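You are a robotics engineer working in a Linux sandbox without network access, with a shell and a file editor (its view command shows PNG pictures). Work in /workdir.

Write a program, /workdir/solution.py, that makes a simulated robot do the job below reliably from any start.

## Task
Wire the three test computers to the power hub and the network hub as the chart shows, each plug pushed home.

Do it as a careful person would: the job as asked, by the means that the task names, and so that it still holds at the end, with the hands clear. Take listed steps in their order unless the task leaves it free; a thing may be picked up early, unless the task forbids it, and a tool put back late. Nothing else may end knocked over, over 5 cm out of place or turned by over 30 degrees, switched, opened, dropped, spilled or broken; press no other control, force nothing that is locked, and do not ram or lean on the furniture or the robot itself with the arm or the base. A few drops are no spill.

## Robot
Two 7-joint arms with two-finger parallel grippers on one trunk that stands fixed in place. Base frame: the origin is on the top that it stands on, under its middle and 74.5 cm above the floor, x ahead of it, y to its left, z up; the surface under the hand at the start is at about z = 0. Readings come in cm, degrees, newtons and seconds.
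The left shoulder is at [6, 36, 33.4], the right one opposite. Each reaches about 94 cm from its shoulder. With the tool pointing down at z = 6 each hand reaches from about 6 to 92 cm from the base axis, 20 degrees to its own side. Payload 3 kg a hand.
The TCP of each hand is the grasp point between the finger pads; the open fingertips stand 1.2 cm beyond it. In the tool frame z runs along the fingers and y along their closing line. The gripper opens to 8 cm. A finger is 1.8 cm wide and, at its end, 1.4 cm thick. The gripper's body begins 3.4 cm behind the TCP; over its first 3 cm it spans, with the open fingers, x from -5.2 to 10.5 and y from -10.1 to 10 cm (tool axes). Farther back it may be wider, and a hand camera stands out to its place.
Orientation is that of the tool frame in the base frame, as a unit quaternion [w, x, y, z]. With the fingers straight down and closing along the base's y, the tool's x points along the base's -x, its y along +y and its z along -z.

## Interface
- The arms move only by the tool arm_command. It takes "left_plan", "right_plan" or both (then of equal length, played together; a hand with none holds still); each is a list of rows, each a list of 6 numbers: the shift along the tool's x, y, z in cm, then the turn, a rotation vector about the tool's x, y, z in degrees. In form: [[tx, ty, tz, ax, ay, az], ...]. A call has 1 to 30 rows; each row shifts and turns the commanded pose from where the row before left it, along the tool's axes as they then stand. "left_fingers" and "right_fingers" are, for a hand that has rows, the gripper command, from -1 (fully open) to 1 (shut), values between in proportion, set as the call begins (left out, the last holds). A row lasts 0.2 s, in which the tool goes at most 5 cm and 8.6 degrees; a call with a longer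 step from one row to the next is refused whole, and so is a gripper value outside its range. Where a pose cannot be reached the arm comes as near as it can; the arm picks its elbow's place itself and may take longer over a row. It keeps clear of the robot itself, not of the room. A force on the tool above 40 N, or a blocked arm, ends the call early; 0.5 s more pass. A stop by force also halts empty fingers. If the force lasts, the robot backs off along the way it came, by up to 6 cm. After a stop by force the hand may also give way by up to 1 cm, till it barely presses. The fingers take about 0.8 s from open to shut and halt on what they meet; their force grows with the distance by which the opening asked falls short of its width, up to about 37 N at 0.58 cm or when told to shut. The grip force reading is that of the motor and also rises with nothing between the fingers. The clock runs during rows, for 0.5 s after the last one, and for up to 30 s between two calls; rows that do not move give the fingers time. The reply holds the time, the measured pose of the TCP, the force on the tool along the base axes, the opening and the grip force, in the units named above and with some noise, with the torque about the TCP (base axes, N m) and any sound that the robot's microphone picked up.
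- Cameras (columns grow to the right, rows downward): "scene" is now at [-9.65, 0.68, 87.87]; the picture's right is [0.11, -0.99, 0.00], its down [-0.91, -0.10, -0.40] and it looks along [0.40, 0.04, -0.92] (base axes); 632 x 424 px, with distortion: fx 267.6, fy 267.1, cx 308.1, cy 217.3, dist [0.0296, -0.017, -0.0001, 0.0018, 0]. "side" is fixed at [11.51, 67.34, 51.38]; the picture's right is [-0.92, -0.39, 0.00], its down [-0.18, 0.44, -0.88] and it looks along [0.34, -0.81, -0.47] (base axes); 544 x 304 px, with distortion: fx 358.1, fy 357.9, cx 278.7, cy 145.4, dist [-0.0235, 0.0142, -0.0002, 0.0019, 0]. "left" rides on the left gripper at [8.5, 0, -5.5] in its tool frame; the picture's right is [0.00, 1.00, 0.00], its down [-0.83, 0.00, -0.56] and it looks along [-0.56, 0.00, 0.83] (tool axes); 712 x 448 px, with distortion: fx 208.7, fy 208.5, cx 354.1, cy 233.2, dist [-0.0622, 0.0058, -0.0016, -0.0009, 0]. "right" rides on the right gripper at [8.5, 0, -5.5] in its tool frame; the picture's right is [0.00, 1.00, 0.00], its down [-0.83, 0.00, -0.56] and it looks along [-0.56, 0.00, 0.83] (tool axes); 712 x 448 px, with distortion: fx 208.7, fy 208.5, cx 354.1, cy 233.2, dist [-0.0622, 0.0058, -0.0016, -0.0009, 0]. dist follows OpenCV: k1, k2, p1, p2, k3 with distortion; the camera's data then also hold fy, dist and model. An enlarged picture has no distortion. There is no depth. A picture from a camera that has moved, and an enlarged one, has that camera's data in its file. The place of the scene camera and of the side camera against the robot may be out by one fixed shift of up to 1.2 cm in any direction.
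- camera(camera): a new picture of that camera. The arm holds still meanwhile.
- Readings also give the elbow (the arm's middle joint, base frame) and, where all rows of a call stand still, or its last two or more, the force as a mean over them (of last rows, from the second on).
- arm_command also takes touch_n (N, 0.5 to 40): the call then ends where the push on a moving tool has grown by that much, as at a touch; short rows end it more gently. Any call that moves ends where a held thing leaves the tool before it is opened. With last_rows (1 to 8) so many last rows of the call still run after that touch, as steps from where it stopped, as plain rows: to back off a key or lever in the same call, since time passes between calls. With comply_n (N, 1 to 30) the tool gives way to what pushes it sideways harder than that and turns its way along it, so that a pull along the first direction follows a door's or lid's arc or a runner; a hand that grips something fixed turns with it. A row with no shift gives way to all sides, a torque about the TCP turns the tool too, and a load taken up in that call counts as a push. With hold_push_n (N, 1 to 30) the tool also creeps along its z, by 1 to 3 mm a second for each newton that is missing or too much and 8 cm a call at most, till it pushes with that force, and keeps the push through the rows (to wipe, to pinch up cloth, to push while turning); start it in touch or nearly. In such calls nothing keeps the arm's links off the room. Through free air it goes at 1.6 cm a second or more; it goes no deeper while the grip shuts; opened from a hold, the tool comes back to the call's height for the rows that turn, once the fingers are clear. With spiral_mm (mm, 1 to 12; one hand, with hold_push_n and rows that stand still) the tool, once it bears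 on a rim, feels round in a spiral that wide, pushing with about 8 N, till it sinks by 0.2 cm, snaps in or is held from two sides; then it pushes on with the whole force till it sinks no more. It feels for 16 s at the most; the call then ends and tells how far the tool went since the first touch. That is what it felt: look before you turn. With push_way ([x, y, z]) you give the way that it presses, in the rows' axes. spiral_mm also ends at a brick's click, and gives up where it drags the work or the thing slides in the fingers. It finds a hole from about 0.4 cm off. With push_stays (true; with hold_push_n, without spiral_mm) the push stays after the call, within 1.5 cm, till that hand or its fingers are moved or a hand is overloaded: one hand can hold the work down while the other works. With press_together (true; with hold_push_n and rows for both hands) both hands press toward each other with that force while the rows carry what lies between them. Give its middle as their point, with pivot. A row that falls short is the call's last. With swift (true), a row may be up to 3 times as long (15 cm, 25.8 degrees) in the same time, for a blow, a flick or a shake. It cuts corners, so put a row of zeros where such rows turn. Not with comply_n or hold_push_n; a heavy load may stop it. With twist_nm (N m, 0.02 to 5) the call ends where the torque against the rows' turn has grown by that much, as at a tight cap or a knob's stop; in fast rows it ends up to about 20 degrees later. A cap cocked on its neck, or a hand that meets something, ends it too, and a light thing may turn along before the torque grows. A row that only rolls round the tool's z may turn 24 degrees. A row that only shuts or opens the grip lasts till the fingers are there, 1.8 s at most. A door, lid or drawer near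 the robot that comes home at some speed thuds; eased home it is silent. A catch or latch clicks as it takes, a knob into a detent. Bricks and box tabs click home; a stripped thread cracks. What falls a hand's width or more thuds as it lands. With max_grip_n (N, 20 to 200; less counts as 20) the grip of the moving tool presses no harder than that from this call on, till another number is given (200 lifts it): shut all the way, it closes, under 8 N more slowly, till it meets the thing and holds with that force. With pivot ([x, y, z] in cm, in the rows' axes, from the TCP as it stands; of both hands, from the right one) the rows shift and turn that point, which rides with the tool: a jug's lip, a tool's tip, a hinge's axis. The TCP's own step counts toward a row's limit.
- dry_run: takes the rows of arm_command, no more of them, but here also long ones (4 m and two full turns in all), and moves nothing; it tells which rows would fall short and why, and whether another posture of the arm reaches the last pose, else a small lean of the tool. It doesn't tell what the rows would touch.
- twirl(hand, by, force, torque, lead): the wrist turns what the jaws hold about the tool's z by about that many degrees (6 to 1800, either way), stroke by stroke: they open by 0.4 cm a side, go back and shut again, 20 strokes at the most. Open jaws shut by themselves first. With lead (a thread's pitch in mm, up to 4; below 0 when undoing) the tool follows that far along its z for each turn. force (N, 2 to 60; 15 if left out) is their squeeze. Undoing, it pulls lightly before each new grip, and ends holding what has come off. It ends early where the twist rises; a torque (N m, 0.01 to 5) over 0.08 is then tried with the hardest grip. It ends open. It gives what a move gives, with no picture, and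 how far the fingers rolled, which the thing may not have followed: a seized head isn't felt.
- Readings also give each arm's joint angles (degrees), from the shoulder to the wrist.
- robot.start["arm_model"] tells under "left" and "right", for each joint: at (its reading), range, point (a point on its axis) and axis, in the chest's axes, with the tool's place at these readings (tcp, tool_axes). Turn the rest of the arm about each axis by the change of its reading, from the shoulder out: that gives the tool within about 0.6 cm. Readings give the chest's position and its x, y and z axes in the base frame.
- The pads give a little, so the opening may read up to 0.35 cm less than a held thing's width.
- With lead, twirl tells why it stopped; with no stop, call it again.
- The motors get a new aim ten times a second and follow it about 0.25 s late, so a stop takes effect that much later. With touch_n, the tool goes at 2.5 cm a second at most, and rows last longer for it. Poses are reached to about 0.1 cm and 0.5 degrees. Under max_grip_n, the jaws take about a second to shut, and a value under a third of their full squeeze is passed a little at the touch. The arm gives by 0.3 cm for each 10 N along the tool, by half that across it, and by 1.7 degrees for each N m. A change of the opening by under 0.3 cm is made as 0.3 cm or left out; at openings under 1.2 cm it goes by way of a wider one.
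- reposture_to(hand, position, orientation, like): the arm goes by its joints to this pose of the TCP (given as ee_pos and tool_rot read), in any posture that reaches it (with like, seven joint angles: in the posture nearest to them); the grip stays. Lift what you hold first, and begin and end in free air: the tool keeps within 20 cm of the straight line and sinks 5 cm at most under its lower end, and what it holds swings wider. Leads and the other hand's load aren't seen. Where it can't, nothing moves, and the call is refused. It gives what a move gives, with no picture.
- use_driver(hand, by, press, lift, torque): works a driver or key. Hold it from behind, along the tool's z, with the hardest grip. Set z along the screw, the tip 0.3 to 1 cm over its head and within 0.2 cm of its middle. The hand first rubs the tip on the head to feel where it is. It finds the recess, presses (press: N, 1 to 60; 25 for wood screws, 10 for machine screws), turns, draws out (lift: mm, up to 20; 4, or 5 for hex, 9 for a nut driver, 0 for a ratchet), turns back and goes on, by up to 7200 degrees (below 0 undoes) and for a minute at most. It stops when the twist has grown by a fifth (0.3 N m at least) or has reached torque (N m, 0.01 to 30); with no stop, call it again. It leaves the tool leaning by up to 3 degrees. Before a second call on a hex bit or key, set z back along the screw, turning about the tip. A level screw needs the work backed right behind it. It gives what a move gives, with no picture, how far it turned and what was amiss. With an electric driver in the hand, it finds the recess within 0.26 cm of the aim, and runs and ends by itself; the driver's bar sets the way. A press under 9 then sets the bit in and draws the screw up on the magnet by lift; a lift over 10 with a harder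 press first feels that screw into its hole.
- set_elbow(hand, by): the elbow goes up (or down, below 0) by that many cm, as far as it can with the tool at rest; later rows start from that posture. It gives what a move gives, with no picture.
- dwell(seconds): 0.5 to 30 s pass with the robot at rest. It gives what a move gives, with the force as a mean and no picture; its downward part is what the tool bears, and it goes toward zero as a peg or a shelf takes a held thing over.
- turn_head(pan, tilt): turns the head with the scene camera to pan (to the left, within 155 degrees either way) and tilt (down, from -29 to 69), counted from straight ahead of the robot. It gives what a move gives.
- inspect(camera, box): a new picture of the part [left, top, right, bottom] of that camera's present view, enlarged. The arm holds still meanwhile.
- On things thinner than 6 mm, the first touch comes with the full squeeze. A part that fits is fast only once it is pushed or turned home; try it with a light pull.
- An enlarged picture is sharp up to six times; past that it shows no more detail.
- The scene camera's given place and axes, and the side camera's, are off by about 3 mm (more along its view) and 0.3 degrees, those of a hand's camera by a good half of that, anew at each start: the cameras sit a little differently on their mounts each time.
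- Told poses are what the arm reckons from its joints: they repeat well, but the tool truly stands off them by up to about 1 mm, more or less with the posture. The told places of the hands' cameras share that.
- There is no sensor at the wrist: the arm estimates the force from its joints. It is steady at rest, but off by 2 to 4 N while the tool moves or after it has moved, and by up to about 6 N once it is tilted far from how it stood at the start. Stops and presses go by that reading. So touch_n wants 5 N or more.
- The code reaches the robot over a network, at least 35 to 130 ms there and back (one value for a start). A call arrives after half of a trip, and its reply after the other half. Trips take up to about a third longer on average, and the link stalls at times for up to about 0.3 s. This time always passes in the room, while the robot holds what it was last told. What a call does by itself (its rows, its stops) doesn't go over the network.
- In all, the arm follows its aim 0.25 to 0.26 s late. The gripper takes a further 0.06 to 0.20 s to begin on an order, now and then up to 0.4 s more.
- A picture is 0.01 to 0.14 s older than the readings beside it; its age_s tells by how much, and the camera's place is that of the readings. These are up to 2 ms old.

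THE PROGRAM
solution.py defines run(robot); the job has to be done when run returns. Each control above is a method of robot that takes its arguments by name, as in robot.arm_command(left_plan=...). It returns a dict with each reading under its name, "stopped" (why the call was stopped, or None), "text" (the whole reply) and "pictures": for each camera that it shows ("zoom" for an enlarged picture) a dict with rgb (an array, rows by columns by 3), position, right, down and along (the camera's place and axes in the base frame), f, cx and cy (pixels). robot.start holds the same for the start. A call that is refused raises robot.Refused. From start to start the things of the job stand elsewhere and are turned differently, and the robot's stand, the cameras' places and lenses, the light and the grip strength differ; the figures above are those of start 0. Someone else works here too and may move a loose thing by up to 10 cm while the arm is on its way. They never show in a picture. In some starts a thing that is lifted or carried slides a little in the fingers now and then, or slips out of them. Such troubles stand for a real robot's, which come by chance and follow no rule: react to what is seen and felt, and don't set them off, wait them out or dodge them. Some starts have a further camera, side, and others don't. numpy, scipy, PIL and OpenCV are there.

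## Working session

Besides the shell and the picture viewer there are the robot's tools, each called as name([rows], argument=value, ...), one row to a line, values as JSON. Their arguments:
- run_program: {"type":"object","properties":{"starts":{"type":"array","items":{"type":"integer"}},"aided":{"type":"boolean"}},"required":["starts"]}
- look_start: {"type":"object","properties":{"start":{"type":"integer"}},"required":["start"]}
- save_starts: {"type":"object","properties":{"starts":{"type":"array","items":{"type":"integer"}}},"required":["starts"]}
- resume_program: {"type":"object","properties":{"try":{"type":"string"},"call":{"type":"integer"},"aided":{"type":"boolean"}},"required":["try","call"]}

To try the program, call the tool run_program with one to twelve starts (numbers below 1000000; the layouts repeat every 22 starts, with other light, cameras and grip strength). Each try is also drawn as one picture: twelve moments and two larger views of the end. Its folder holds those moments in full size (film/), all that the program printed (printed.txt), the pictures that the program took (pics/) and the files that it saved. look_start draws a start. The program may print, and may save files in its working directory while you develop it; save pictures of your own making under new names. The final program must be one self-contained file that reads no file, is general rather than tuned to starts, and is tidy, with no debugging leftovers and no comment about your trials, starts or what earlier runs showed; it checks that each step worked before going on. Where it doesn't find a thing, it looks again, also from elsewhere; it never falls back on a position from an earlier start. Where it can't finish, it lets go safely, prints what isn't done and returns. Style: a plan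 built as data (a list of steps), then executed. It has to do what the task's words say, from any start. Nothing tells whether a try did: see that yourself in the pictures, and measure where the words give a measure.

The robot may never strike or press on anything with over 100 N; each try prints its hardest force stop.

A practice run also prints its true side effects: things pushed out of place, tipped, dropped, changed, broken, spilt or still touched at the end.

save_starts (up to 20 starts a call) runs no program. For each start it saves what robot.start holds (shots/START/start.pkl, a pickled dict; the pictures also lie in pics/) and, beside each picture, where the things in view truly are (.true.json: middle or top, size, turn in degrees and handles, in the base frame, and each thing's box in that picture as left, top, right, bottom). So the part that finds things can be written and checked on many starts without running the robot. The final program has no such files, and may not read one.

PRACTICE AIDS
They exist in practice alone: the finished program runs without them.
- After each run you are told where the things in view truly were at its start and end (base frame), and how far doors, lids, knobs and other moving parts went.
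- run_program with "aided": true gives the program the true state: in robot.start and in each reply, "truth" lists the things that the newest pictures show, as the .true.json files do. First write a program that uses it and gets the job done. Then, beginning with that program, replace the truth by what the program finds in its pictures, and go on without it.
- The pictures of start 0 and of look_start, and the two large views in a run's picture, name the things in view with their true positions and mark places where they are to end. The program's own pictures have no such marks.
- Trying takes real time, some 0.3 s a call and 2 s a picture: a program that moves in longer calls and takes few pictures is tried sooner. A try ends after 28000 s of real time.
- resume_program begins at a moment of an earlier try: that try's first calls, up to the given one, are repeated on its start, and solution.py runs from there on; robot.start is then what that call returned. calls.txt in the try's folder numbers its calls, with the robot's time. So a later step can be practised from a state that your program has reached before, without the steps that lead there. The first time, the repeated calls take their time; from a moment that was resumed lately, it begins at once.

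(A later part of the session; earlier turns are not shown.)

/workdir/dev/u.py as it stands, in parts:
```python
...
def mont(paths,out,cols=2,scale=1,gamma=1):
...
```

```bash
cd /workdir && cat dev/parts/10_geom.py dev/parts/20_fingers.py dev/parts/30_rig.py
```

```text
"""Wires the three test computers to the power hub and the network hub as the chart shows.

Lengths are in cm, angles in degrees and forces in N, in the base frame unless said otherwise.
"""
import itertools
from collections import namedtuple

import cv2
import numpy as np
from scipy import ndimage, optimize
from scipy.spatial.transform import Rotation

UP = np.array([0.0, 0.0, 1.0])
TOOL_DOWN = np.diag([-1.0, 1.0, -1.0])
CAMERA_PLACE = np.array([8.5, 0.0, -5.5])
CAMERA_AXES = np.array([[0.0, 1.0, 0.0], [-0.8266, 0.0, -0.5628], [-0.5628, 0.0, 0.8266]])


# ------------------------------------------------------------------ geometry

def turn(yaw=0.0, pitch=0.0, roll=0.0):
    """Axes (forward, left, up) of a thing headed at yaw, nose up by pitch, rolled about its length."""
    return Rotation.from_euler("ZYX", [yaw, -pitch, roll], degrees=True).as_matrix()


def tool_axes(yaw=0.0, pitch=0.0, roll=0.0):
    """Axes of a tool that points down with its camera behind; pitch swings the fingers forward."""
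    return turn(yaw, 0.0, roll) @ turn(0.0, pitch) @ TOOL_DOWN


def heading(yaw):
    return turn(yaw)[:, 0]


def yaw_of(vector):
    return float(np.degrees(np.arctan2(vector[1], vector[0])))


def wrap(angle):
    return (angle + 180.0) % 360.0 - 180.0


def unit(vectors):
    return vectors / (np.linalg.norm(vectors, axis=-1, keepdims=True) + 1e-12)


def at_height(point, z):
    return np.array([point[0], point[1], z])


def smoothstep(value, low, high):
    return np.clip((value - low) / (high - low), 0.0, 1.0)


# ------------------------------------------------------------------ pictures

def sample(image, uv):
    """Values of an image at an array of pixel positions."""
    flat = np.asarray(uv, np.float32).reshape(-1, 2)
    padded = np.zeros((-(-len(flat) // 1024) * 1024, 2), np.float32)
    padded[:len(flat)] = flat
    values = cv2.remap(image, padded.reshape(-1, 1024, 2), None, cv2.INTER_LINEAR,
                       borderMode=cv2.BORDER_REPLICATE)
    values = values.reshape(len(padded), *image.shape[2:])[:len(flat)]
    return values.reshape(*np.shape(uv)[:-1], *image.shape[2:])


class View:
    """A picture with the place and the lens of its camera; of a hand camera, also with the tool's pose."""

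    def __init__(self, picture, shift=(0.0, 0.0, 0.0)):
        self.rgb = np.asarray(picture["rgb"], np.float32)
        self.axes = np.array([picture["right"], picture["down"], picture["along"]], float)
        self.tool = self.axes.T @ CAMERA_AXES
        self.tcp = np.asarray(picture["position"], float) - self.tool @ CAMERA_PLACE
        self.eye = np.asarray(picture["position"], float) + self.tool @ shift
        self.focal = np.array([picture["f"], picture.get("fy", picture["f"])], float)
        self.centre = np.array([picture["cx"], picture["cy"]], float)
        self.dist = np.asarray(picture.get("dist", np.zeros(5)), float)
        self.size = np.array(self.rgb.shape[1::-1])

    def project(self, points):
        local = (np.asarray(points, float) - self.eye) @ self.axes.T
        xy = local[..., :2] / np.maximum(local[..., 2:], 1e-3)
        if self.dist.any():
            k1, k2, p1, p2, k3 = self.dist
            x, y = xy[..., 0], xy[..., 1]
            r2 = np.minimum(x * x + y * y, 9.0)
            radial = 1 + r2 * (k1 + r2 * (k2 + r2 * k3))
            xy = np.stack([x * radial + 2 * p1 * x * y + p2 * (r2 + 2 * x * x),
                           y * radial + p1 * (r2 + 2 * y * y) + 2 * p2 * x * y], -1)
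        return xy * self.focal + self.centre

    def rays(self, uv):
        """Directions of the pixels of an enlarged picture, which has no distortion."""
        xy = (np.asarray(uv, float) - self.centre) / self.focal
        return unit(xy @ self.axes[:2] + self.axes[2])

    def holds(self, uv, margin=0):
        return ((uv >= margin) & (uv <= self.size - 1 - margin)).all(-1)

    def pixels_per_cm(self, point):
        return self.focal[0] / ((np.asarray(point) - self.eye) @ self.axes[2])

    def grey(self, blur=0.8):
        return cv2.GaussianBlur(self.rgb.mean(-1), (0, 0), blur)


def find_steps(image, uv, normals, reach):
    """Where along each normal the image rises most steeply: (offset in pixels, steepness)."""
    steps = np.arange(-np.ceil(reach) - 1, np.ceil(reach) + 1.25, 0.5)
    tangents = normals[:, ::-1] * [1, -1]
    lines = uv[:, None] + steps[:, None] * normals[:, None]
    profile = sum(sample(image, lines + k * tangents[:, None]) for k in (-1.5, 0.0, 1.5)) / 3
    slope = profile[:, 2:] - profile[:, :-2]
    nearness = 1 - 0.4 * (steps[2:-2] / (reach + 1)) ** 2
    best = 1 + np.argmax(slope[:, 1:-1] * nearness, 1)
    before, peak, after = (slope[np.arange(len(uv)), best + k] for k in (-1, 0, 1))
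    fine = np.clip(0.5 * (before - after) / np.minimum(before - 2 * peak + after, -1e-6), -1, 1)
    return steps[1:-1][best] + 0.5 * fine, peak


Edges = namedtuple("Edges", "view image points normals")


def fit_edges(outline, place, start, spread, reaches, least):
    """Moves a model until its edges lie on those of the pictures.

    outline(params) lists Edges: points in the model's own frame, and picture normals along which
    the image rises there. place(params, points) puts such points into the base frame. spread is
    how far each parameter may be from start, reaches are the search widths (cm) round by round,
    and least is the faintest step that counts. Returns the parameters and the share of the edge
    points that were found where the model has them.
    """
    params, share = np.array(start, float), 0.0
    for reach in reaches:
        found, total = [], 0
        for view, image, points, normals in outline(params):
            placed = place(params, points)
            uv = view.project(placed)
            inside = view.holds(uv, 3)
            if not inside.any():
                continue
            scale = view.pixels_per_cm(placed.mean(0))
            offset, steep = find_steps(image, uv[inside], normals[inside], max(reach * scale, 2.0))
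            keep = steep > least
            normals = normals[inside][keep]
            found.append((view, points[inside][keep], normals, uv[inside][keep] + offset[keep, None] * normals, scale))
            total += inside.sum()
        if sum(len(item[1]) for item in found) < 8:
            return params, 0.0

        def misses(values):
            return np.concatenate([((view.project(place(values, points)) - goal) * normals).sum(1) / scale
                                   for view, points, normals, goal, scale in found])

        tolerance = max(reach / 4, 0.012)
        for _ in range(5):
            miss = misses(params)
            nudges = np.diag(np.asarray(spread) * 1e-3)
            slope = np.stack([(misses(params + nudge) - miss) / 1e-3 for nudge in nudges], 1)
            weight = 1 / (1 + (miss / tolerance) ** 2) ** 2 / (3 * tolerance) ** 2
            step = np.linalg.solve(slope.T @ (slope * weight[:, None]) + np.eye(len(params)),
                                   -slope.T @ (weight * miss) - (params - start) / spread)
            params = params + step * spread
        share = float((np.abs(misses(params)) < 0.03).sum() / total)
    return params, share


def segment(a, b, count):
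    """Points spread along a line, with its direction at each."""
    a, b = np.asarray(a, float), np.asarray(b, float)
    return a + np.linspace(0, 1, count)[:, None] * (b - a), np.tile(unit(b - a), (count, 1))


def picture_normals(view, points, tangents, toward):
    """Picture normals of edges in space, each pointing to the side where `toward` leads."""
    uv = view.project(points)
    normals = unit(view.project(points + 0.01 * tangents) - uv)[:, ::-1] * [1, -1]
    return normals * np.sign(((view.project(points + 0.01 * toward) - uv) * normals).sum(1))[:, None]


# ------------------------------------------------------------------ the fingers, to calibrate a hand camera

def camera_shift(view, opening):
    """How far a hand camera sits from its told place (tool axes), from a picture of the open fingers."""
    tcp, axes, grey = view.tcp, view.tool, np.sqrt(view.grey())
    seams = []
    for side in (-1, 1):
        rear, top = side * (opening / 2 + 0.95), side * (opening / 2 + 0.807)
        for a, b in (([0.87, rear, -0.4], [0.87, rear, 0.85]), ([0.8, top, -0.51], [-0.7, top, -0.51])):
            points, tangents = segment(a, b, 20)
            normals = picture_normals(view, tcp + points @ axes.T, tangents @ axes.T, side * axes[:, 1])
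            seams.append(Edges(view, grey, points, normals))

    def place(shift, points):
        return tcp + (points - shift) @ axes.T

    points, normals = (np.concatenate([getattr(s, part) for s in seams]) for part in ("points", "normals"))
    tries = np.array(list(itertools.product(np.arange(-0.56, 0.6, 0.08), repeat=3)))
    uv = view.project(place(tries[:, None], points))
    rise = sample(grey, uv + 2.5 * normals) - sample(grey, uv - 2.5 * normals)
    start = tries[np.argmax(np.clip(rise, -1, 1.5).sum(1))]
    shift, share = fit_edges(lambda _: seams, place, start, [1, 1, 1], (0.12, 0.06, 0.04), 0.08)
    return shift if share > 0.7 else None


# ------------------------------------------------------------------ the rig

COLOURS = ("red", "yellow", "blue")
SOCKET_Z, BOX_TOP, BOX_DEPTH, RIG_HALF = 4.1, 6.2, 7.0, 24.5
COMPUTER_Y = {"red": 8.0, "yellow": 0.0, "blue": -8.0}
Socket = namedtuple("Socket", "name kind y")
SOCKETS = {socket.name: socket for socket in (
    [Socket(f"POWER {k + 1}", "flat", 21.6 - 3.4 * k) for k in range(3)]
    + [Socket(f"{colour} {label}", kind, COMPUTER_Y[colour] + y)
       for colour in COLOURS for label, kind, y in (("5 V", "round", 1.8), ("NET", "patch", -1.8))]
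    + [Socket(f"NETWORK {k + 1}", "patch", -14.8 - 3.4 * k) for k in range(3)])}
MOUTHS = {"flat": (0.645, 0.27), "round": (0.32, 0.32), "patch": (0.63, 0.45)}


def on_rig(rig, points):
    """Base-frame places of points given from the middle of the row of sockets; rig is x, y, z, yaw."""
    return rig[:3] + np.asarray(points, float) @ turn(rig[3]).T


def in_rig(rig, points):
    return (np.asarray(points, float) - rig[:3]) @ turn(rig[3])


def socket_place(rig, socket):
    return on_rig(rig, [0.0, socket.y, 0.0])


def rim(socket):
    """Points on the inner edge of a socket's pale rim, with their tangents and outward directions."""
    half_y, half_z = MOUTHS[socket.kind]
    if socket.kind == "round":
        angle = np.radians(np.arange(0, 360, 15))
        outward = np.stack([0 * angle, np.cos(angle), np.sin(angle)], 1)
        points = half_y * outward
    else:
        sides = [(segment([0, -0.85 * half_y, s * half_z], [0, 0.85 * half_y, s * half_z], 7)[0], [0, 0, s])
                 for s in (-1, 1)]
        sides += [(segment([0, s * half_y, -0.7 * half_z], [0, s * half_y, 0.7 * half_z], 5)[0], [0, s, 0])
                  for s in (-1, 1)]
        points = np.concatenate([side for side, _ in sides])
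        outward = np.concatenate([np.tile(way, (len(side), 1)) for side, way in sides]).astype(float)
    return points + [0, socket.y, 0], np.cross([1.0, 0.0, 0.0], outward), outward


def rim_edges(view, rig, sockets):
    points, tangents, outward = (np.concatenate(part) for part in zip(*map(rim, sockets)))
    axes = turn(rig[3])
    normals = picture_normals(view, on_rig(rig, points), tangents @ axes.T, outward @ axes.T)
    return Edges(view, np.sqrt(view.grey(0.7)), points, normals)


def search_rims(view, rig, sockets, span):
    """The rig shifted on the bench, by up to span, to where its rims match the picture best."""
    edges = rim_edges(view, rig, sockets)
    steps = np.arange(-span, span + 0.01, 0.05)
    shifts = np.array([[x, y, 0.0] for x in steps for y in steps])
    uv = view.project(on_rig(rig, edges.points)[None] + shifts[:, None])
    gap = 0.04 * view.pixels_per_cm(rig[:3]) * edges.normals
    rise = (sample(edges.image, uv + gap) - sample(edges.image, uv - 2 * gap)) * view.holds(uv, 2)
    return rig + np.append(shifts[np.argmax(np.clip(rise, -1.0, 1.0).sum(1))], 0.0)


def fit_rims(views, rig, sockets, spread):
    """The rig's pose refined on the rims of the given sockets, and how well they fit."""
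    edges = [rim_edges(view, rig, sockets) for view in views]
    return fit_edges(lambda _: edges, on_rig, rig, spread, (0.15, 0.08, 0.05), 0.06)
```

```bash
cd /workdir && cat dev/parts/70_hand.py dev/exp1.py dev/t.py dev/u.py
```

```text
# ------------------------------------------------------------------ the hands

STILL = [0.0] * 6


class Hand:
    """One arm: keeps the pose it was last told, moves it along straight lines and takes its pictures."""

    def __init__(self, robot, name):
        self.robot, self.name = robot, name
        self.side = 1.0 if name == "left" else -1.0
        self.shoulder = (np.array(robot.start["chest position"], float)
                         + np.array(robot.start["arm_model"][name]["point"][1]) @ robot.start["chest axes"])
        self.lens = robot.start["pictures"][name]
        self.shift = np.zeros(3)
        self.read(robot.start)
        self.aim, self.aim_axes = self.tcp, self.axes

    def read(self, reply):
        w, x, y, z = reply[f"{self.name}_tool_rot"]
        self.tcp = np.array(reply[f"{self.name}_ee_pos"], float)
        self.axes = Rotation.from_quat([x, y, z, w]).as_matrix()
        self.force = np.array(reply.get(f"{self.name}_mean force") or reply[f"{self.name}_wrist_force"], float)
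        self.opening = float(reply[f"{self.name}_grip_width"])
        self.elbow = np.array(reply[f"{self.name}_elbow"], float)
        self.joints = np.array(reply[f"{self.name}_joint angles"], float)
        self.stopped = reply.get("stopped")
        self.heard = str(reply.get("heard") or "")

    def rows_through(self, poses, stride):
        rows, place, axes = [], self.aim, self.aim_axes
        for goal, goal_axes in poses:
            spin = Rotation.from_matrix(axes.T @ goal_axes).as_rotvec(degrees=True)
            count = int(np.ceil(max(np.linalg.norm(goal - place) / stride, np.linalg.norm(spin) / 8.0, 1e-6)))
            for _ in range(count):
                rows.append([float(v) for v in (*(axes.T @ (goal - place) / count), *(spin / count))])
                axes = axes @ Rotation.from_rotvec(spin / count, degrees=True).as_matrix()
            place = goal
        return rows

    def command(self, rows, opening=None, **options):
        if opening is not None:
            options[f"{self.name}_fingers"] = float(np.clip(1 - opening / 4, -1, 1))
        self.read(self.robot.arm_command(**{f"{self.name}_plan": rows}, **options))

    def follow(self, poses, stride=4.0, rest=0, opening=None, slack=0.25, **options):
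        """Goes through (place, axes) poses in straight lines and tells whether it got to the last."""
        poses = [(np.asarray(place, float), axes) for place, axes in poses]
        rows = self.rows_through(poses, stride) + [STILL] * rest
        for first in range(0, len(rows), 30):
            self.command(rows[first:first + 30], opening, **options)
            if self.stopped:
                break
        self.aim, self.aim_axes = poses[-1]
        off = np.linalg.norm(self.tcp - self.aim)
        skew = np.degrees(Rotation.from_matrix(self.axes.T @ self.aim_axes).magnitude())
        if self.stopped or off > slack or skew > 6 * slack:
            self.aim, self.aim_axes = self.tcp, self.axes
        return not self.stopped and off < slack + 0.5 and skew < 4.0

    def move(self, place, axes=None, **options):
        return self.follow([(place, self.aim_axes if axes is None else axes)], **options)

    def set_fingers(self, opening, **options):
        self.command([STILL] * 3, opening, **options)

    def look(self, point=None, zoom=1.0):
        """A picture of the hand's camera: the whole view, or enlarged round a point."""
        if point is None:
            return View(self.robot.camera(camera=self.name)["pictures"][self.name], self.shift)
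        right, down, along = CAMERA_AXES @ self.axes.T
        whole = View({**self.lens, "position": self.tcp + self.axes @ CAMERA_PLACE,
                      "right": right, "down": down, "along": along}, self.shift)
        return View(enlarge(self.robot, self.name, whole, point, zoom), self.shift)


def enlarge(robot, camera, whole, point, zoom):
    half = whole.size / zoom / 2
    middle = np.clip(whole.project(point), half, whole.size - half)
    box = [int(round(v)) for v in (*(middle - half), *(middle + half))]
    return robot.inspect(camera=camera, box=box)["pictures"]["zoom"]

LOG=open('log.txt','w')
def log(*a): print(*[np.round(x,2) if isinstance(x,(np.ndarray,float)) else x for x in a],file=LOG,flush=True)
class Spy:
    def __init__(s,r): s.r=r;s.start=r.start;s.Refused=r.Refused;s.truth=None
    def __getattr__(s,n):
        def f(**k):
            o=getattr(s.r,n)(**k)
            if 'truth' in o: s.truth=o['truth']
            if o.get('stopped'): log('   STOP',o['stopped'])
            if o.get('heard'): log('   heard',o['heard'])
            return o
        return f
TIP={'flat':.9,'round':.95,'patch':1.3};HH={'flat':.45,'round':.55,'patch':.6};WW={'flat':1.55,'round':1.1,'patch':1.4}
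def run(robot):
    robot=Spy(robot)
    H={n:Hand(robot,n) for n in('left','right')}
    v=View(robot.start['pictures']['scene'])
    X,Y=np.meshgrid(np.arange(60,30,-.25),np.arange(25,-50,-.25),indexing='ij')
    hsv=cv2.cvtColor(sample(v.rgb,v.project(np.stack([X,Y,0*X+6.2],-1))).astype(np.uint8),cv2.COLOR_RGB2HSV).astype(int)
    m=((abs(hsv[...,0]-25)<8)&(hsv[...,1]>130)).astype(np.uint8)
    m=cv2.morphologyEx(cv2.morphologyEx(m,cv2.MORPH_CLOSE,np.ones((7,7))),cv2.MORPH_OPEN,np.ones((11,11)))
    n,l,st,ce=cv2.connectedComponentsWithStats(m);k=1+np.argmax(st[1:,4])
    rig0=np.array([60-ce[k][1]*.25-3.5,25-ce[k][0]*.25-0.3,4.1,0]);xf,y0=rig0[:2]
    park={'left':[42,max(y0+45,25),35],'right':[45,min(y0-32,-38),35]}
    for n in H: H[n].move(park[n],tool_axes())
    rigs={}
    def prep(h):
        dy=12*h.side
        h.move([xf-3,y0+dy,20],tool_axes());h.move([xf-3,y0+dy,9],rest=1)
        v=h.look([xf,y0+dy,4.6],2.5);h.shift=camera_shift(v,h.opening)
        v=h.look([xf,y0+dy,4.6],2.5)
        so=[k for k in SOCKETS.values() if abs(k.y-dy)<7]
        rigs[h.name]=fit_rims([v],search_rims(v,rig0,so,1.5),so,[1,1,1,.01])[0];log(h.shift,rigs[h.name])
    def over(h,tag):
        h.move(at_height(h.aim,14))
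        h.move([xf-8,y0+8*h.side,22],tool_axes(0,-30));v=h.look([xf-12,y0+8*h.side,0],1.4)
        cv2.imwrite(f'o_{tag}.png',v.rgb[::-1,::-1,::-1])
        t=robot.truth;return t['things'] if isinstance(t,dict) else t
    def do(h,t,so):
        kind=so.kind;yaw=wrap(t['yaw']+90);log(so.name,t['centre'],yaw,t['tilt'],t['foot_top_z'])
        if abs(yaw)>80: yaw=wrap(yaw+180) if abs(yaw)>130 else yaw
        c=np.array(t['centre'])-heading(yaw)*((TIP[kind]-1.0)/2+0.15)
        R=tool_axes(yaw)
        h.follow([(at_height(c,12),R),(at_height(c,4),R)],opening=WW[kind]+1)
        ok=h.move(at_height(c,1.35),stride=1,touch_n=12);log('  down',ok,h.tcp,h.force)
        h.set_fingers(0);log('  w',h.opening)
        z=h.tcp[2]-HH[kind]
        S=socket_place(rigs[h.name],so)+[-1.45,0,z];R0=tool_axes()
        h.move(at_height(h.aim,7),stride=2)
        h.follow([(S+[-5,0,2.5],R0),(S+[-TIP[kind]-2.5,0,0],R0)],stride=2,rest=2);log('  pre',h.tcp-S,h.force,h.opening)
        h.look(h.tcp+[0.8,0,-0.3],5)
        for d in (-TIP[kind]-0.2,-0.6,-0.3,0,0.2,0.4):
            h.move(S+[d,0,0],R0,stride=0.3,rest=2,slack=2);log('  push',d,h.tcp-S,h.force)
        h.move(S+[-0.2,0,0],R0,stride=0.3,rest=2,slack=2);log('  pull',h.tcp-S,h.force)
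        h.move(S+[0.2,0,0],R0,stride=0.3,rest=2,slack=2);log('  push',h.tcp-S,h.force)
        h.look(h.tcp+[0.8,0,-0.3],5)
        h.move(S,R0,slack=2);h.set_fingers(WW[kind]+0.6);h.move(S+[-0.3,0,4],R0)
    h=H['left'];prep(h)
    T=over(h,'00')
    k=0
    for i,(a,b) in enumerate([('POWER 1','red 5 V'),('POWER 2','yellow 5 V'),('POWER 3','blue 5 V')]):
        pw=[j for j,t in enumerate(T) if t['name']=='power lead']
        for kind,so in (('flat',a),('round',b)):
            c=[t for t in T if t['name'].startswith(kind) and t['centre'][2]<3]
            if kind=='flat': t=max(c,key=lambda t:t['centre'][1])
            else:
                j=[j for j,t in enumerate(T) if t['name'].startswith('flat') and t['centre'][2]>3 and T[j+1]['centre'][2]<3]
                if not j: log('lost',[(t['name'],t['centre']) for t in T]);continue
                t=T[j[0]+1]
            do(h,t,SOCKETS[so]);k+=1;T=over(h,'%02d'%k)
    h.move(at_height(h.aim,30),tool_axes());h.move(park['left'])
    h=H['right'];prep(h);T=over(h,'%02db'%k)
    for col,a,b in [('red','red NET','NETWORK 1'),('blue','blue NET','NETWORK 3'),('yellow','yellow NET','NETWORK 2')]:
        for so,f in ((b,min),(a,max)):
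            c=[t for t in T if t['name']==col+' patch plug' and t['centre'][2]<3]
            if not c: log('none',col);continue
            do(h,f(c,key=lambda t:t['centre'][1]),SOCKETS[so]);k+=1;T=over(h,'%02d'%k)
import sys,glob,pickle,json
sys.path.insert(0,'/workdir/dev')
from u import load,mont,survey
for _f in sorted(glob.glob('/workdir/dev/parts/*.py')): exec(compile(open(_f).read(),_f,'exec'))
np.set_printoptions(precision=3,suppress=True,linewidth=170)
def bgr(v,g=0.7): return np.ascontiguousarray(((np.clip(v.rgb if hasattr(v,'rgb') else v,0,255)[...,::-1]/255.)**g*255).astype(np.uint8))
def dots(im,uv,col=(0,255,0),r=1):
    for p in np.reshape(uv,(-1,2)): cv2.circle(im,(int(p[0]*16),int(p[1]*16)),r*12,col,-1,cv2.LINE_AA,4)
    return im
import json,cv2,numpy as np,sys
sys.path.insert(0,'/workdir/dev')
from base import *
def load(path):
    c=json.load(open(path+'.json'))
    for k in ['position','right','down','along','dist']:
        if k in c: c[k]=np.array(c[k])
    c['rgb']=cv2.imread(path+'.png')[...,::-1].copy();return c
def mont(paths,out,cols=2,scale=1,gamma=1):
    ims=[]
    for p in paths:
        im=cv2.imread(p) if isinstance(p,str) else p
        im=cv2.resize(im,None,fx=scale,fy=scale,interpolation=cv2.INTER_AREA if scale<1 else cv2.INTER_CUBIC)
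        if gamma!=1: im=((im/255.)**gamma*255).astype(np.uint8)
        if isinstance(p,str): cv2.putText(im,p.split('/')[-1][:-4],(5,18),0,0.55,(0,255,255),1)
        ims.append(im)
    H=max(i.shape[0] for i in ims);W=max(i.shape[1] for i in ims)
    rows=(len(ims)+cols-1)//cols
    o=np.zeros((rows*H,cols*W,3),np.uint8)
    for k,im in enumerate(ims):
        o[k//cols*H:k//cols*H+im.shape[0],k%cols*W:k%cols*W+im.shape[1]]=im
    cv2.imwrite(out,o)
import pickle,glob
def survey(i):
    f=sorted(glob.glob(f'/workdir/runs/*_start{i}/survey.pkl'))[-1]
    s=pickle.load(open(f,'rb'))
    for e in s['log']: e['pic']['rgb']=cv2.imdecode(e['pic']['rgb'],1)
    return s
```

```bash
cd /workdir && cat runs/008_start13/log.txt | cut -c1-150 | head -70; ls runs/008_start2 runs/008_start2/pics | head -80
```

```text
[-0.03 -0.07 -0.02] [ 45.43 -11.98   4.12  -0.  ]
POWER 1 [33.6, 15.2, 0.5] 27.0 90 [0.0, 0.9]
  down True [33.46 15.24  1.48] [-0.2 -1.6 -0.1]
  w 1.46
  pre [-3.47  0.05  0.07] [-0.22  0.45  0.27] 1.46
  push -1.1 [-1.17  0.01  0.05] [-0.97  0.33  0.91]
  push -0.6 [-0.77  0.04  0.07] [-4.5  -0.89  1.18]
  push -0.3 [-0.62  0.02  0.06] [-8.92 -0.48  3.14]
  push 0 [-0.43 -0.02  0.07] [-12.3   -0.27   3.75]
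  push 0.2 [-0.37 -0.    0.06] [-15.47   0.61   4.77]
   heard snap
  push 0.4 [ 0.04 -0.02  0.07] [-9.19  0.97  2.39]
  pull [ 0.02 -0.01  0.06] [ 6.49 -1.85 -2.92]
  push [ 0.03 -0.01  0.07] [-4.16 -0.34  1.17]
red 5 V [41.3, 12.4, 0.6] 55.0 90 [0.0, 1.1]
   STOP stopped in row 3 (left hand): the force on the tool changed by as much as was asked; the commanded pose now lies on the row's line, as far alo
  down False [41.15 12.35  2.83] [-1.8  0.8  2.2]
  w 0.0
  pre [-3.43 -0.05 -0.  ] [-0.86  0.96 -0.3 ] 0.0
  push -1.15 [-1.15  0.01 -0.01] [-0.95  0.98 -0.4 ]
  push -0.6 [-0.59 -0.   -0.03] [-0.67  0.69 -0.33]
  push -0.3 [-0.27 -0.   -0.04] [-0.75  0.74 -0.94]
  push 0 [ 0.06  0.03 -0.06] [-0.6   1.21 -0.69]
  push 0.2 [ 0.25 -0.04 -0.04] [-0.67  1.42 -0.89]
  push 0.4 [ 0.38 -0.01 -0.01] [-0.55  1.35 -1.08]
  pull [-0.16  0.01 -0.04] [ 0.3   0.85 -1.23]
  push [ 0.21  0.03 -0.05] [ 0.18  0.63 -0.85]
POWER 2 [36.4, 4.4, 0.5] 20.0 90 [0.0, 0.9]
   STOP stopped in row 3 (left hand): the force on the tool changed by as much as was asked; the commanded pose now lies on the row's line, as far alo
  down False [36.35  4.36  1.6 ] [-0.4  1.3  1.2]
  w 1.46
  pre [-3.42 -0.01 -0.07] [-0.9   1.12 -0.92] 1.46
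  push -1.1 [-1.69 -0.23 -0.1 ] [-16.16  -2.6    2.7 ]
  push -0.6 [-0.6  -0.03  0.04] [-4.94 -0.33  2.62]
  push -0.3 [-0.57 -0.05  0.01] [-8.92 -0.12  5.49]
  push 0 [-0.32 -0.05  0.03] [-12.44  -0.25   7.  ]
  push 0.2 [-0.28 -0.06  0.03] [-15.95   2.3    8.42]
   heard snap
  push 0.4 [ 0.14 -0.03  0.06] [-10.2    1.2    6.62]
  pull [ 0.12 -0.03  0.05] [ 6.34 -0.4   1.33]
  push [ 0.13 -0.04  0.06] [-4.78  1.38  5.29]
yellow 5 V [41.4, 12.4, 0.6] 56.0 90 [0.0, 1.1]
   STOP stopped in row 3 (left hand): the force on the tool changed by as much as was asked; the commanded pose now lies on the row's line, as far alo
   heard pop
  down False [41.37 12.25  2.73] [-1.3  0.1  1.1]
  w 0.0
  pre [-3.46 -0.05 -0.16] [-0.61  0.04  0.48] 0.0
  push -1.15 [-1.12 -0.05 -0.24] [-0.16 -0.08  0.36]
  push -0.6 [-0.63 -0.03 -0.22] [ 0.39 -0.05 -0.12]
  push -0.3 [-0.34 -0.09 -0.23] [-0.09 -0.09  0.26]
  push 0 [-0.01 -0.09 -0.22] [ 0.14 -0.21 -0.12]
  push 0.2 [ 0.22 -0.04 -0.23] [ 0.07 -0.37  0.05]
  push 0.4 [ 0.39 -0.07 -0.24] [ 0.18 -0.49 -0.06]
  pull [-0.19 -0.04 -0.21] [ 0.84 -0.42  0.62]
  push [ 0.2  -0.05 -0.21] [ 0.19 -0.32  0.59]
POWER 3 [43.4, 9.2, 2.7] 1.0 114 [1.3, 4.1]
   heard pop
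   STOP stopped in row 3 (left hand): the force on the tool changed by as much as was asked; the commanded pose now lies on the row's line, as far alo
  down False [43.41  9.18  2.1 ] [-1.7  0.6  2. ]
  w 0.0
  pre [-3.39  0.01 -0.08] [ 0.49  0.37 -0.4 ] 0.0
  push -1.1 [-1.09 -0.   -0.06] [-0.99  1.12 -0.18]
  push -0.6 [-0.65  0.01 -0.05] [-1.17  1.45  0.09]
  push -0.3 [-0.32 -0.02 -0.06] [-0.99  2.06 -0.13]
  push 0 [-0.06  0.01 -0.05] [-1.15  1.48 -0.51]
  push 0.2 [ 0.17 -0.04 -0.06] [-1.39  1.15 -0.3 ]
  push 0.4 [ 0.36 -0.   -0.06] [-1.45  0.97 -0.27]
  pull [-0.21 -0.03 -0.05] [-1.19  1.86 -0.76]
  push [ 0.15 -0.01 -0.09] [-1.15  1.51 -0.5 ]
lost [('power lead', [34.2, 6.7, 0.3]), ('flat power plug', [43.4, 9.7, 0.5]), ('round power plug', [41.6, 12.3, 0.6]), ('power lead', [31.2, 5.8, 0.4
runs/008_start2:
calls.txt
film
film.png
log.txt
o_00.png
o_01.png
o_02.png
o_03.png
o_04.png
o_05.png
o_06.png
o_06b.png
o_07.png
o_08.png
o_09.png
o_10.png
pics
printed.txt
solution.py

runs/008_start2/pics:
000_left.json
000_left.png
000_right.json
000_right.png
000_scene.json
000_scene.png
000_side.json
000_side.png
006_zoom.json
006_zoom.png
007_zoom.json
007_zoom.png
010_zoom.json
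010_zoom.png
018_zoom.json
018_zoom.png
029_zoom.json
029_zoom.png
036_zoom.json
036_zoom.png
044_zoom.json
044_zoom.png
055_zoom.json
055_zoom.png
062_zoom.json
062_zoom.png
069_zoom.json
069_zoom.png
080_zoom.json
080_zoom.png
088_zoom.json
088_zoom.png
096_zoom.json
096_zoom.png
106_zoom.json
106_zoom.png
113_zoom.json
113_zoom.png
121_zoom.json
121_zoom.png
131_zoom.json
131_zoom.png
138_zoom.json
138_zoom.png
145_zoom.json
145_zoom.png
156_zoom.json
156_zoom.png
162_zoom.json
162_zoom.png
168_zoom.json
168_zoom.png
169_zoom.json
169_zoom.png
172_zoom.json
172_zoom.png
179_zoom.json
179_zoom.png
```

```bash
cd /workdir && python -c "
import sys;sys.path.insert(0,'dev')
from u import *
import glob
f=sorted(glob.glob('runs/008_start2/o_*.png'));print(f)
mont(f[:6],'tmp/a.png',2,1,0.7);mont(f[6:],'tmp/b.png',2,1,0.7)"
```

```text
['runs/008_start2/o_00.png', 'runs/008_start2/o_01.png', 'runs/008_start2/o_02.png', 'runs/008_start2/o_03.png', 'runs/008_start2/o_04.png', 'runs/008_start2/o_05.png', 'runs/008_start2/o_06.png', 'runs/008_start2/o_06b.png', 'runs/008_start2/o_07.png', 'runs/008_start2/o_08.png', 'runs/008_start2/o_09.png', 'runs/008_start2/o_10.png']
```

View /workdir/tmp/a.png

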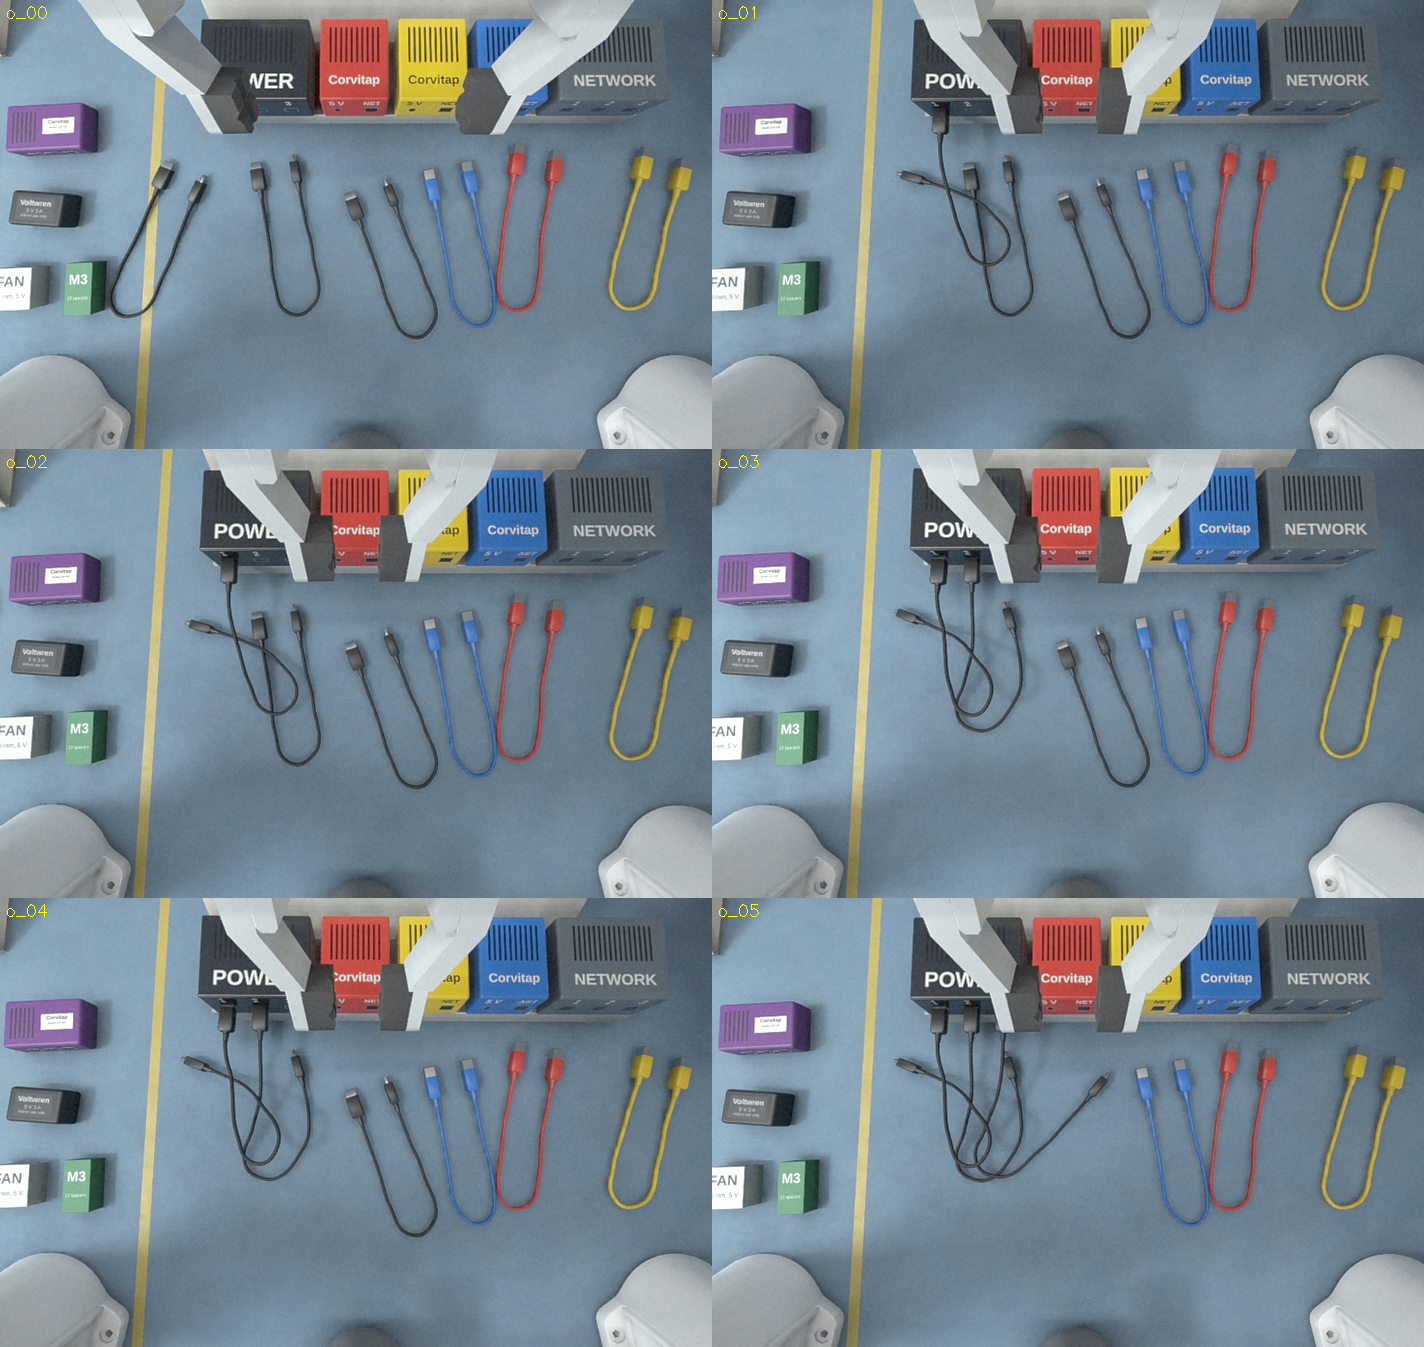

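View /workdir/tmp/b.png

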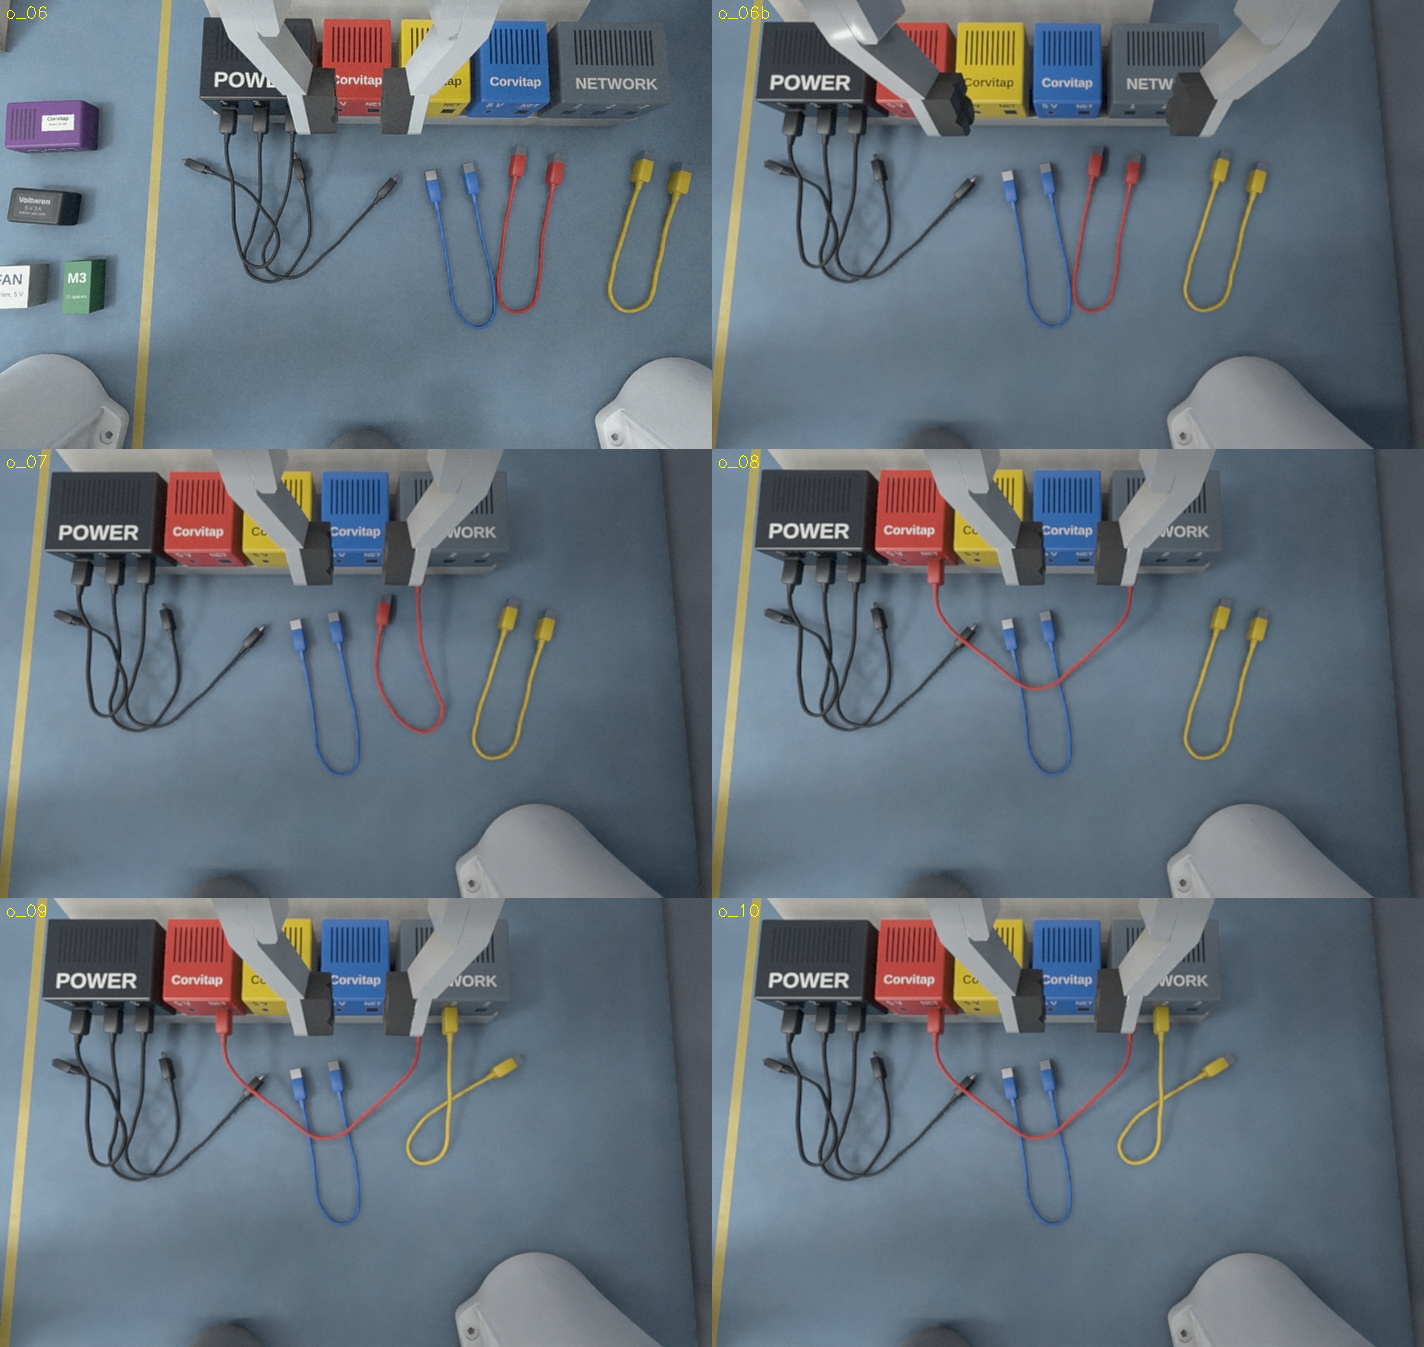

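```bash
cd /workdir && python -c "
import sys;sys.path.insert(0,'dev')
from u import *
import glob
f=sorted(glob.glob('runs/008_start13/o_*.png'));print(f)
mont(f[:4]+f[-4:],'tmp/c.png',2,0.9,0.7)"; tail -n +121 runs/008_start2/log.txt | cut -c1-120 | grep -v "push"; echo; tail -n +71 runs/008_start13/log.txt | cut -c1-120| grep -v "push"
```

```text
['runs/008_start13/o_00.png', 'runs/008_start13/o_01.png', 'runs/008_start13/o_02.png', 'runs/008_start13/o_03.png', 'runs/008_start13/o_04.png', 'runs/008_start13/o_05.png', 'runs/008_start13/o_05b.png', 'runs/008_start13/o_06.png', 'runs/008_start13/o_07.png', 'runs/008_start13/o_08.png', 'runs/008_start13/o_09.png']
  pull [ 0.   -0.03 -0.03] [ 6.61 -0.74 -2.61]
yellow NET [34.9, -32.9, 0.6] -58.0 90 [0.0, 1.2]
   STOP stopped in row 3 (right hand): the force on the tool passed its limit at 40 N (the readings are from after the s
  down False [ 34.77 -32.67   2.8 ] [ 0.2 -1.2  0.1]
  w 0.0
  pre [-3.81 -0.06 -0.09] [-0.79 -0.89 -0.96] 0.0
  pull [-0.18 -0.05 -0.13] [ 0.87 -0.88 -0.01]

[0.05 0.03 0.3 ] [ 45.47 -11.98   4.17   0.  ]
NETWORK 1 [40.7, -27.5, 0.6] 11.0 90 [0.0, 1.2]
   STOP stopped in row 3 (right hand): the force on the tool changed by as much as was asked; the commanded pose now lie
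  down False [ 40.39 -27.51   1.68] [-0.2  0.3  0. ]
  w 1.29
  pre [-3.79 -0.06 -0.03] [ 0.37 -1.06 -0.71] 1.29
   heard snap
  pull [-0.04 -0.03 -0.03] [ 3.58  1.63 -2.11]
red NET [39.9, -22.9, 0.6] 5.0 90 [0.0, 1.2]
  down True [ 39.63 -22.98   1.35] [ 1.3 -0.1  1.2]
  w 1.29
  pre [-3.71 -0.02 -0.02] [-0.21  0.46  0.12] 1.29
   heard snap
  pull [ 0.03  0.02 -0.  ] [ 2.02  1.08 -2.19]
none blue
none blue
NETWORK 2 [33.5, -39.5, 0.6] 1.0 90 [0.0, 1.2]
  down True [ 33.13 -39.44   1.35] [0.5 0.7 0.4]
  w 1.29
  pre [-3.82  0.05 -0.01] [ 0.85  0.93 -0.34] 1.29
   heard snap
  pull [ 0.01 -0.02 -0.05] [ 6.88 -0.36 -2.15]
yellow NET [36.7, -36.1, 0.6] -92.0 90 [0.0, 1.2]
   STOP stopped in row 3 (right hand): the force on the tool passed its limit at 40 N (the readings are from after the s
  down False [ 36.69 -35.71   2.75] [ 0.3 -0.9  0.7]
  w 0.0
  pre [-3.91 -0.09  0.04] [0.39 1.5  0.53] 0.0
  pull [-0.22 -0.07 -0.  ] [-0.04  0.39  0.04]
```

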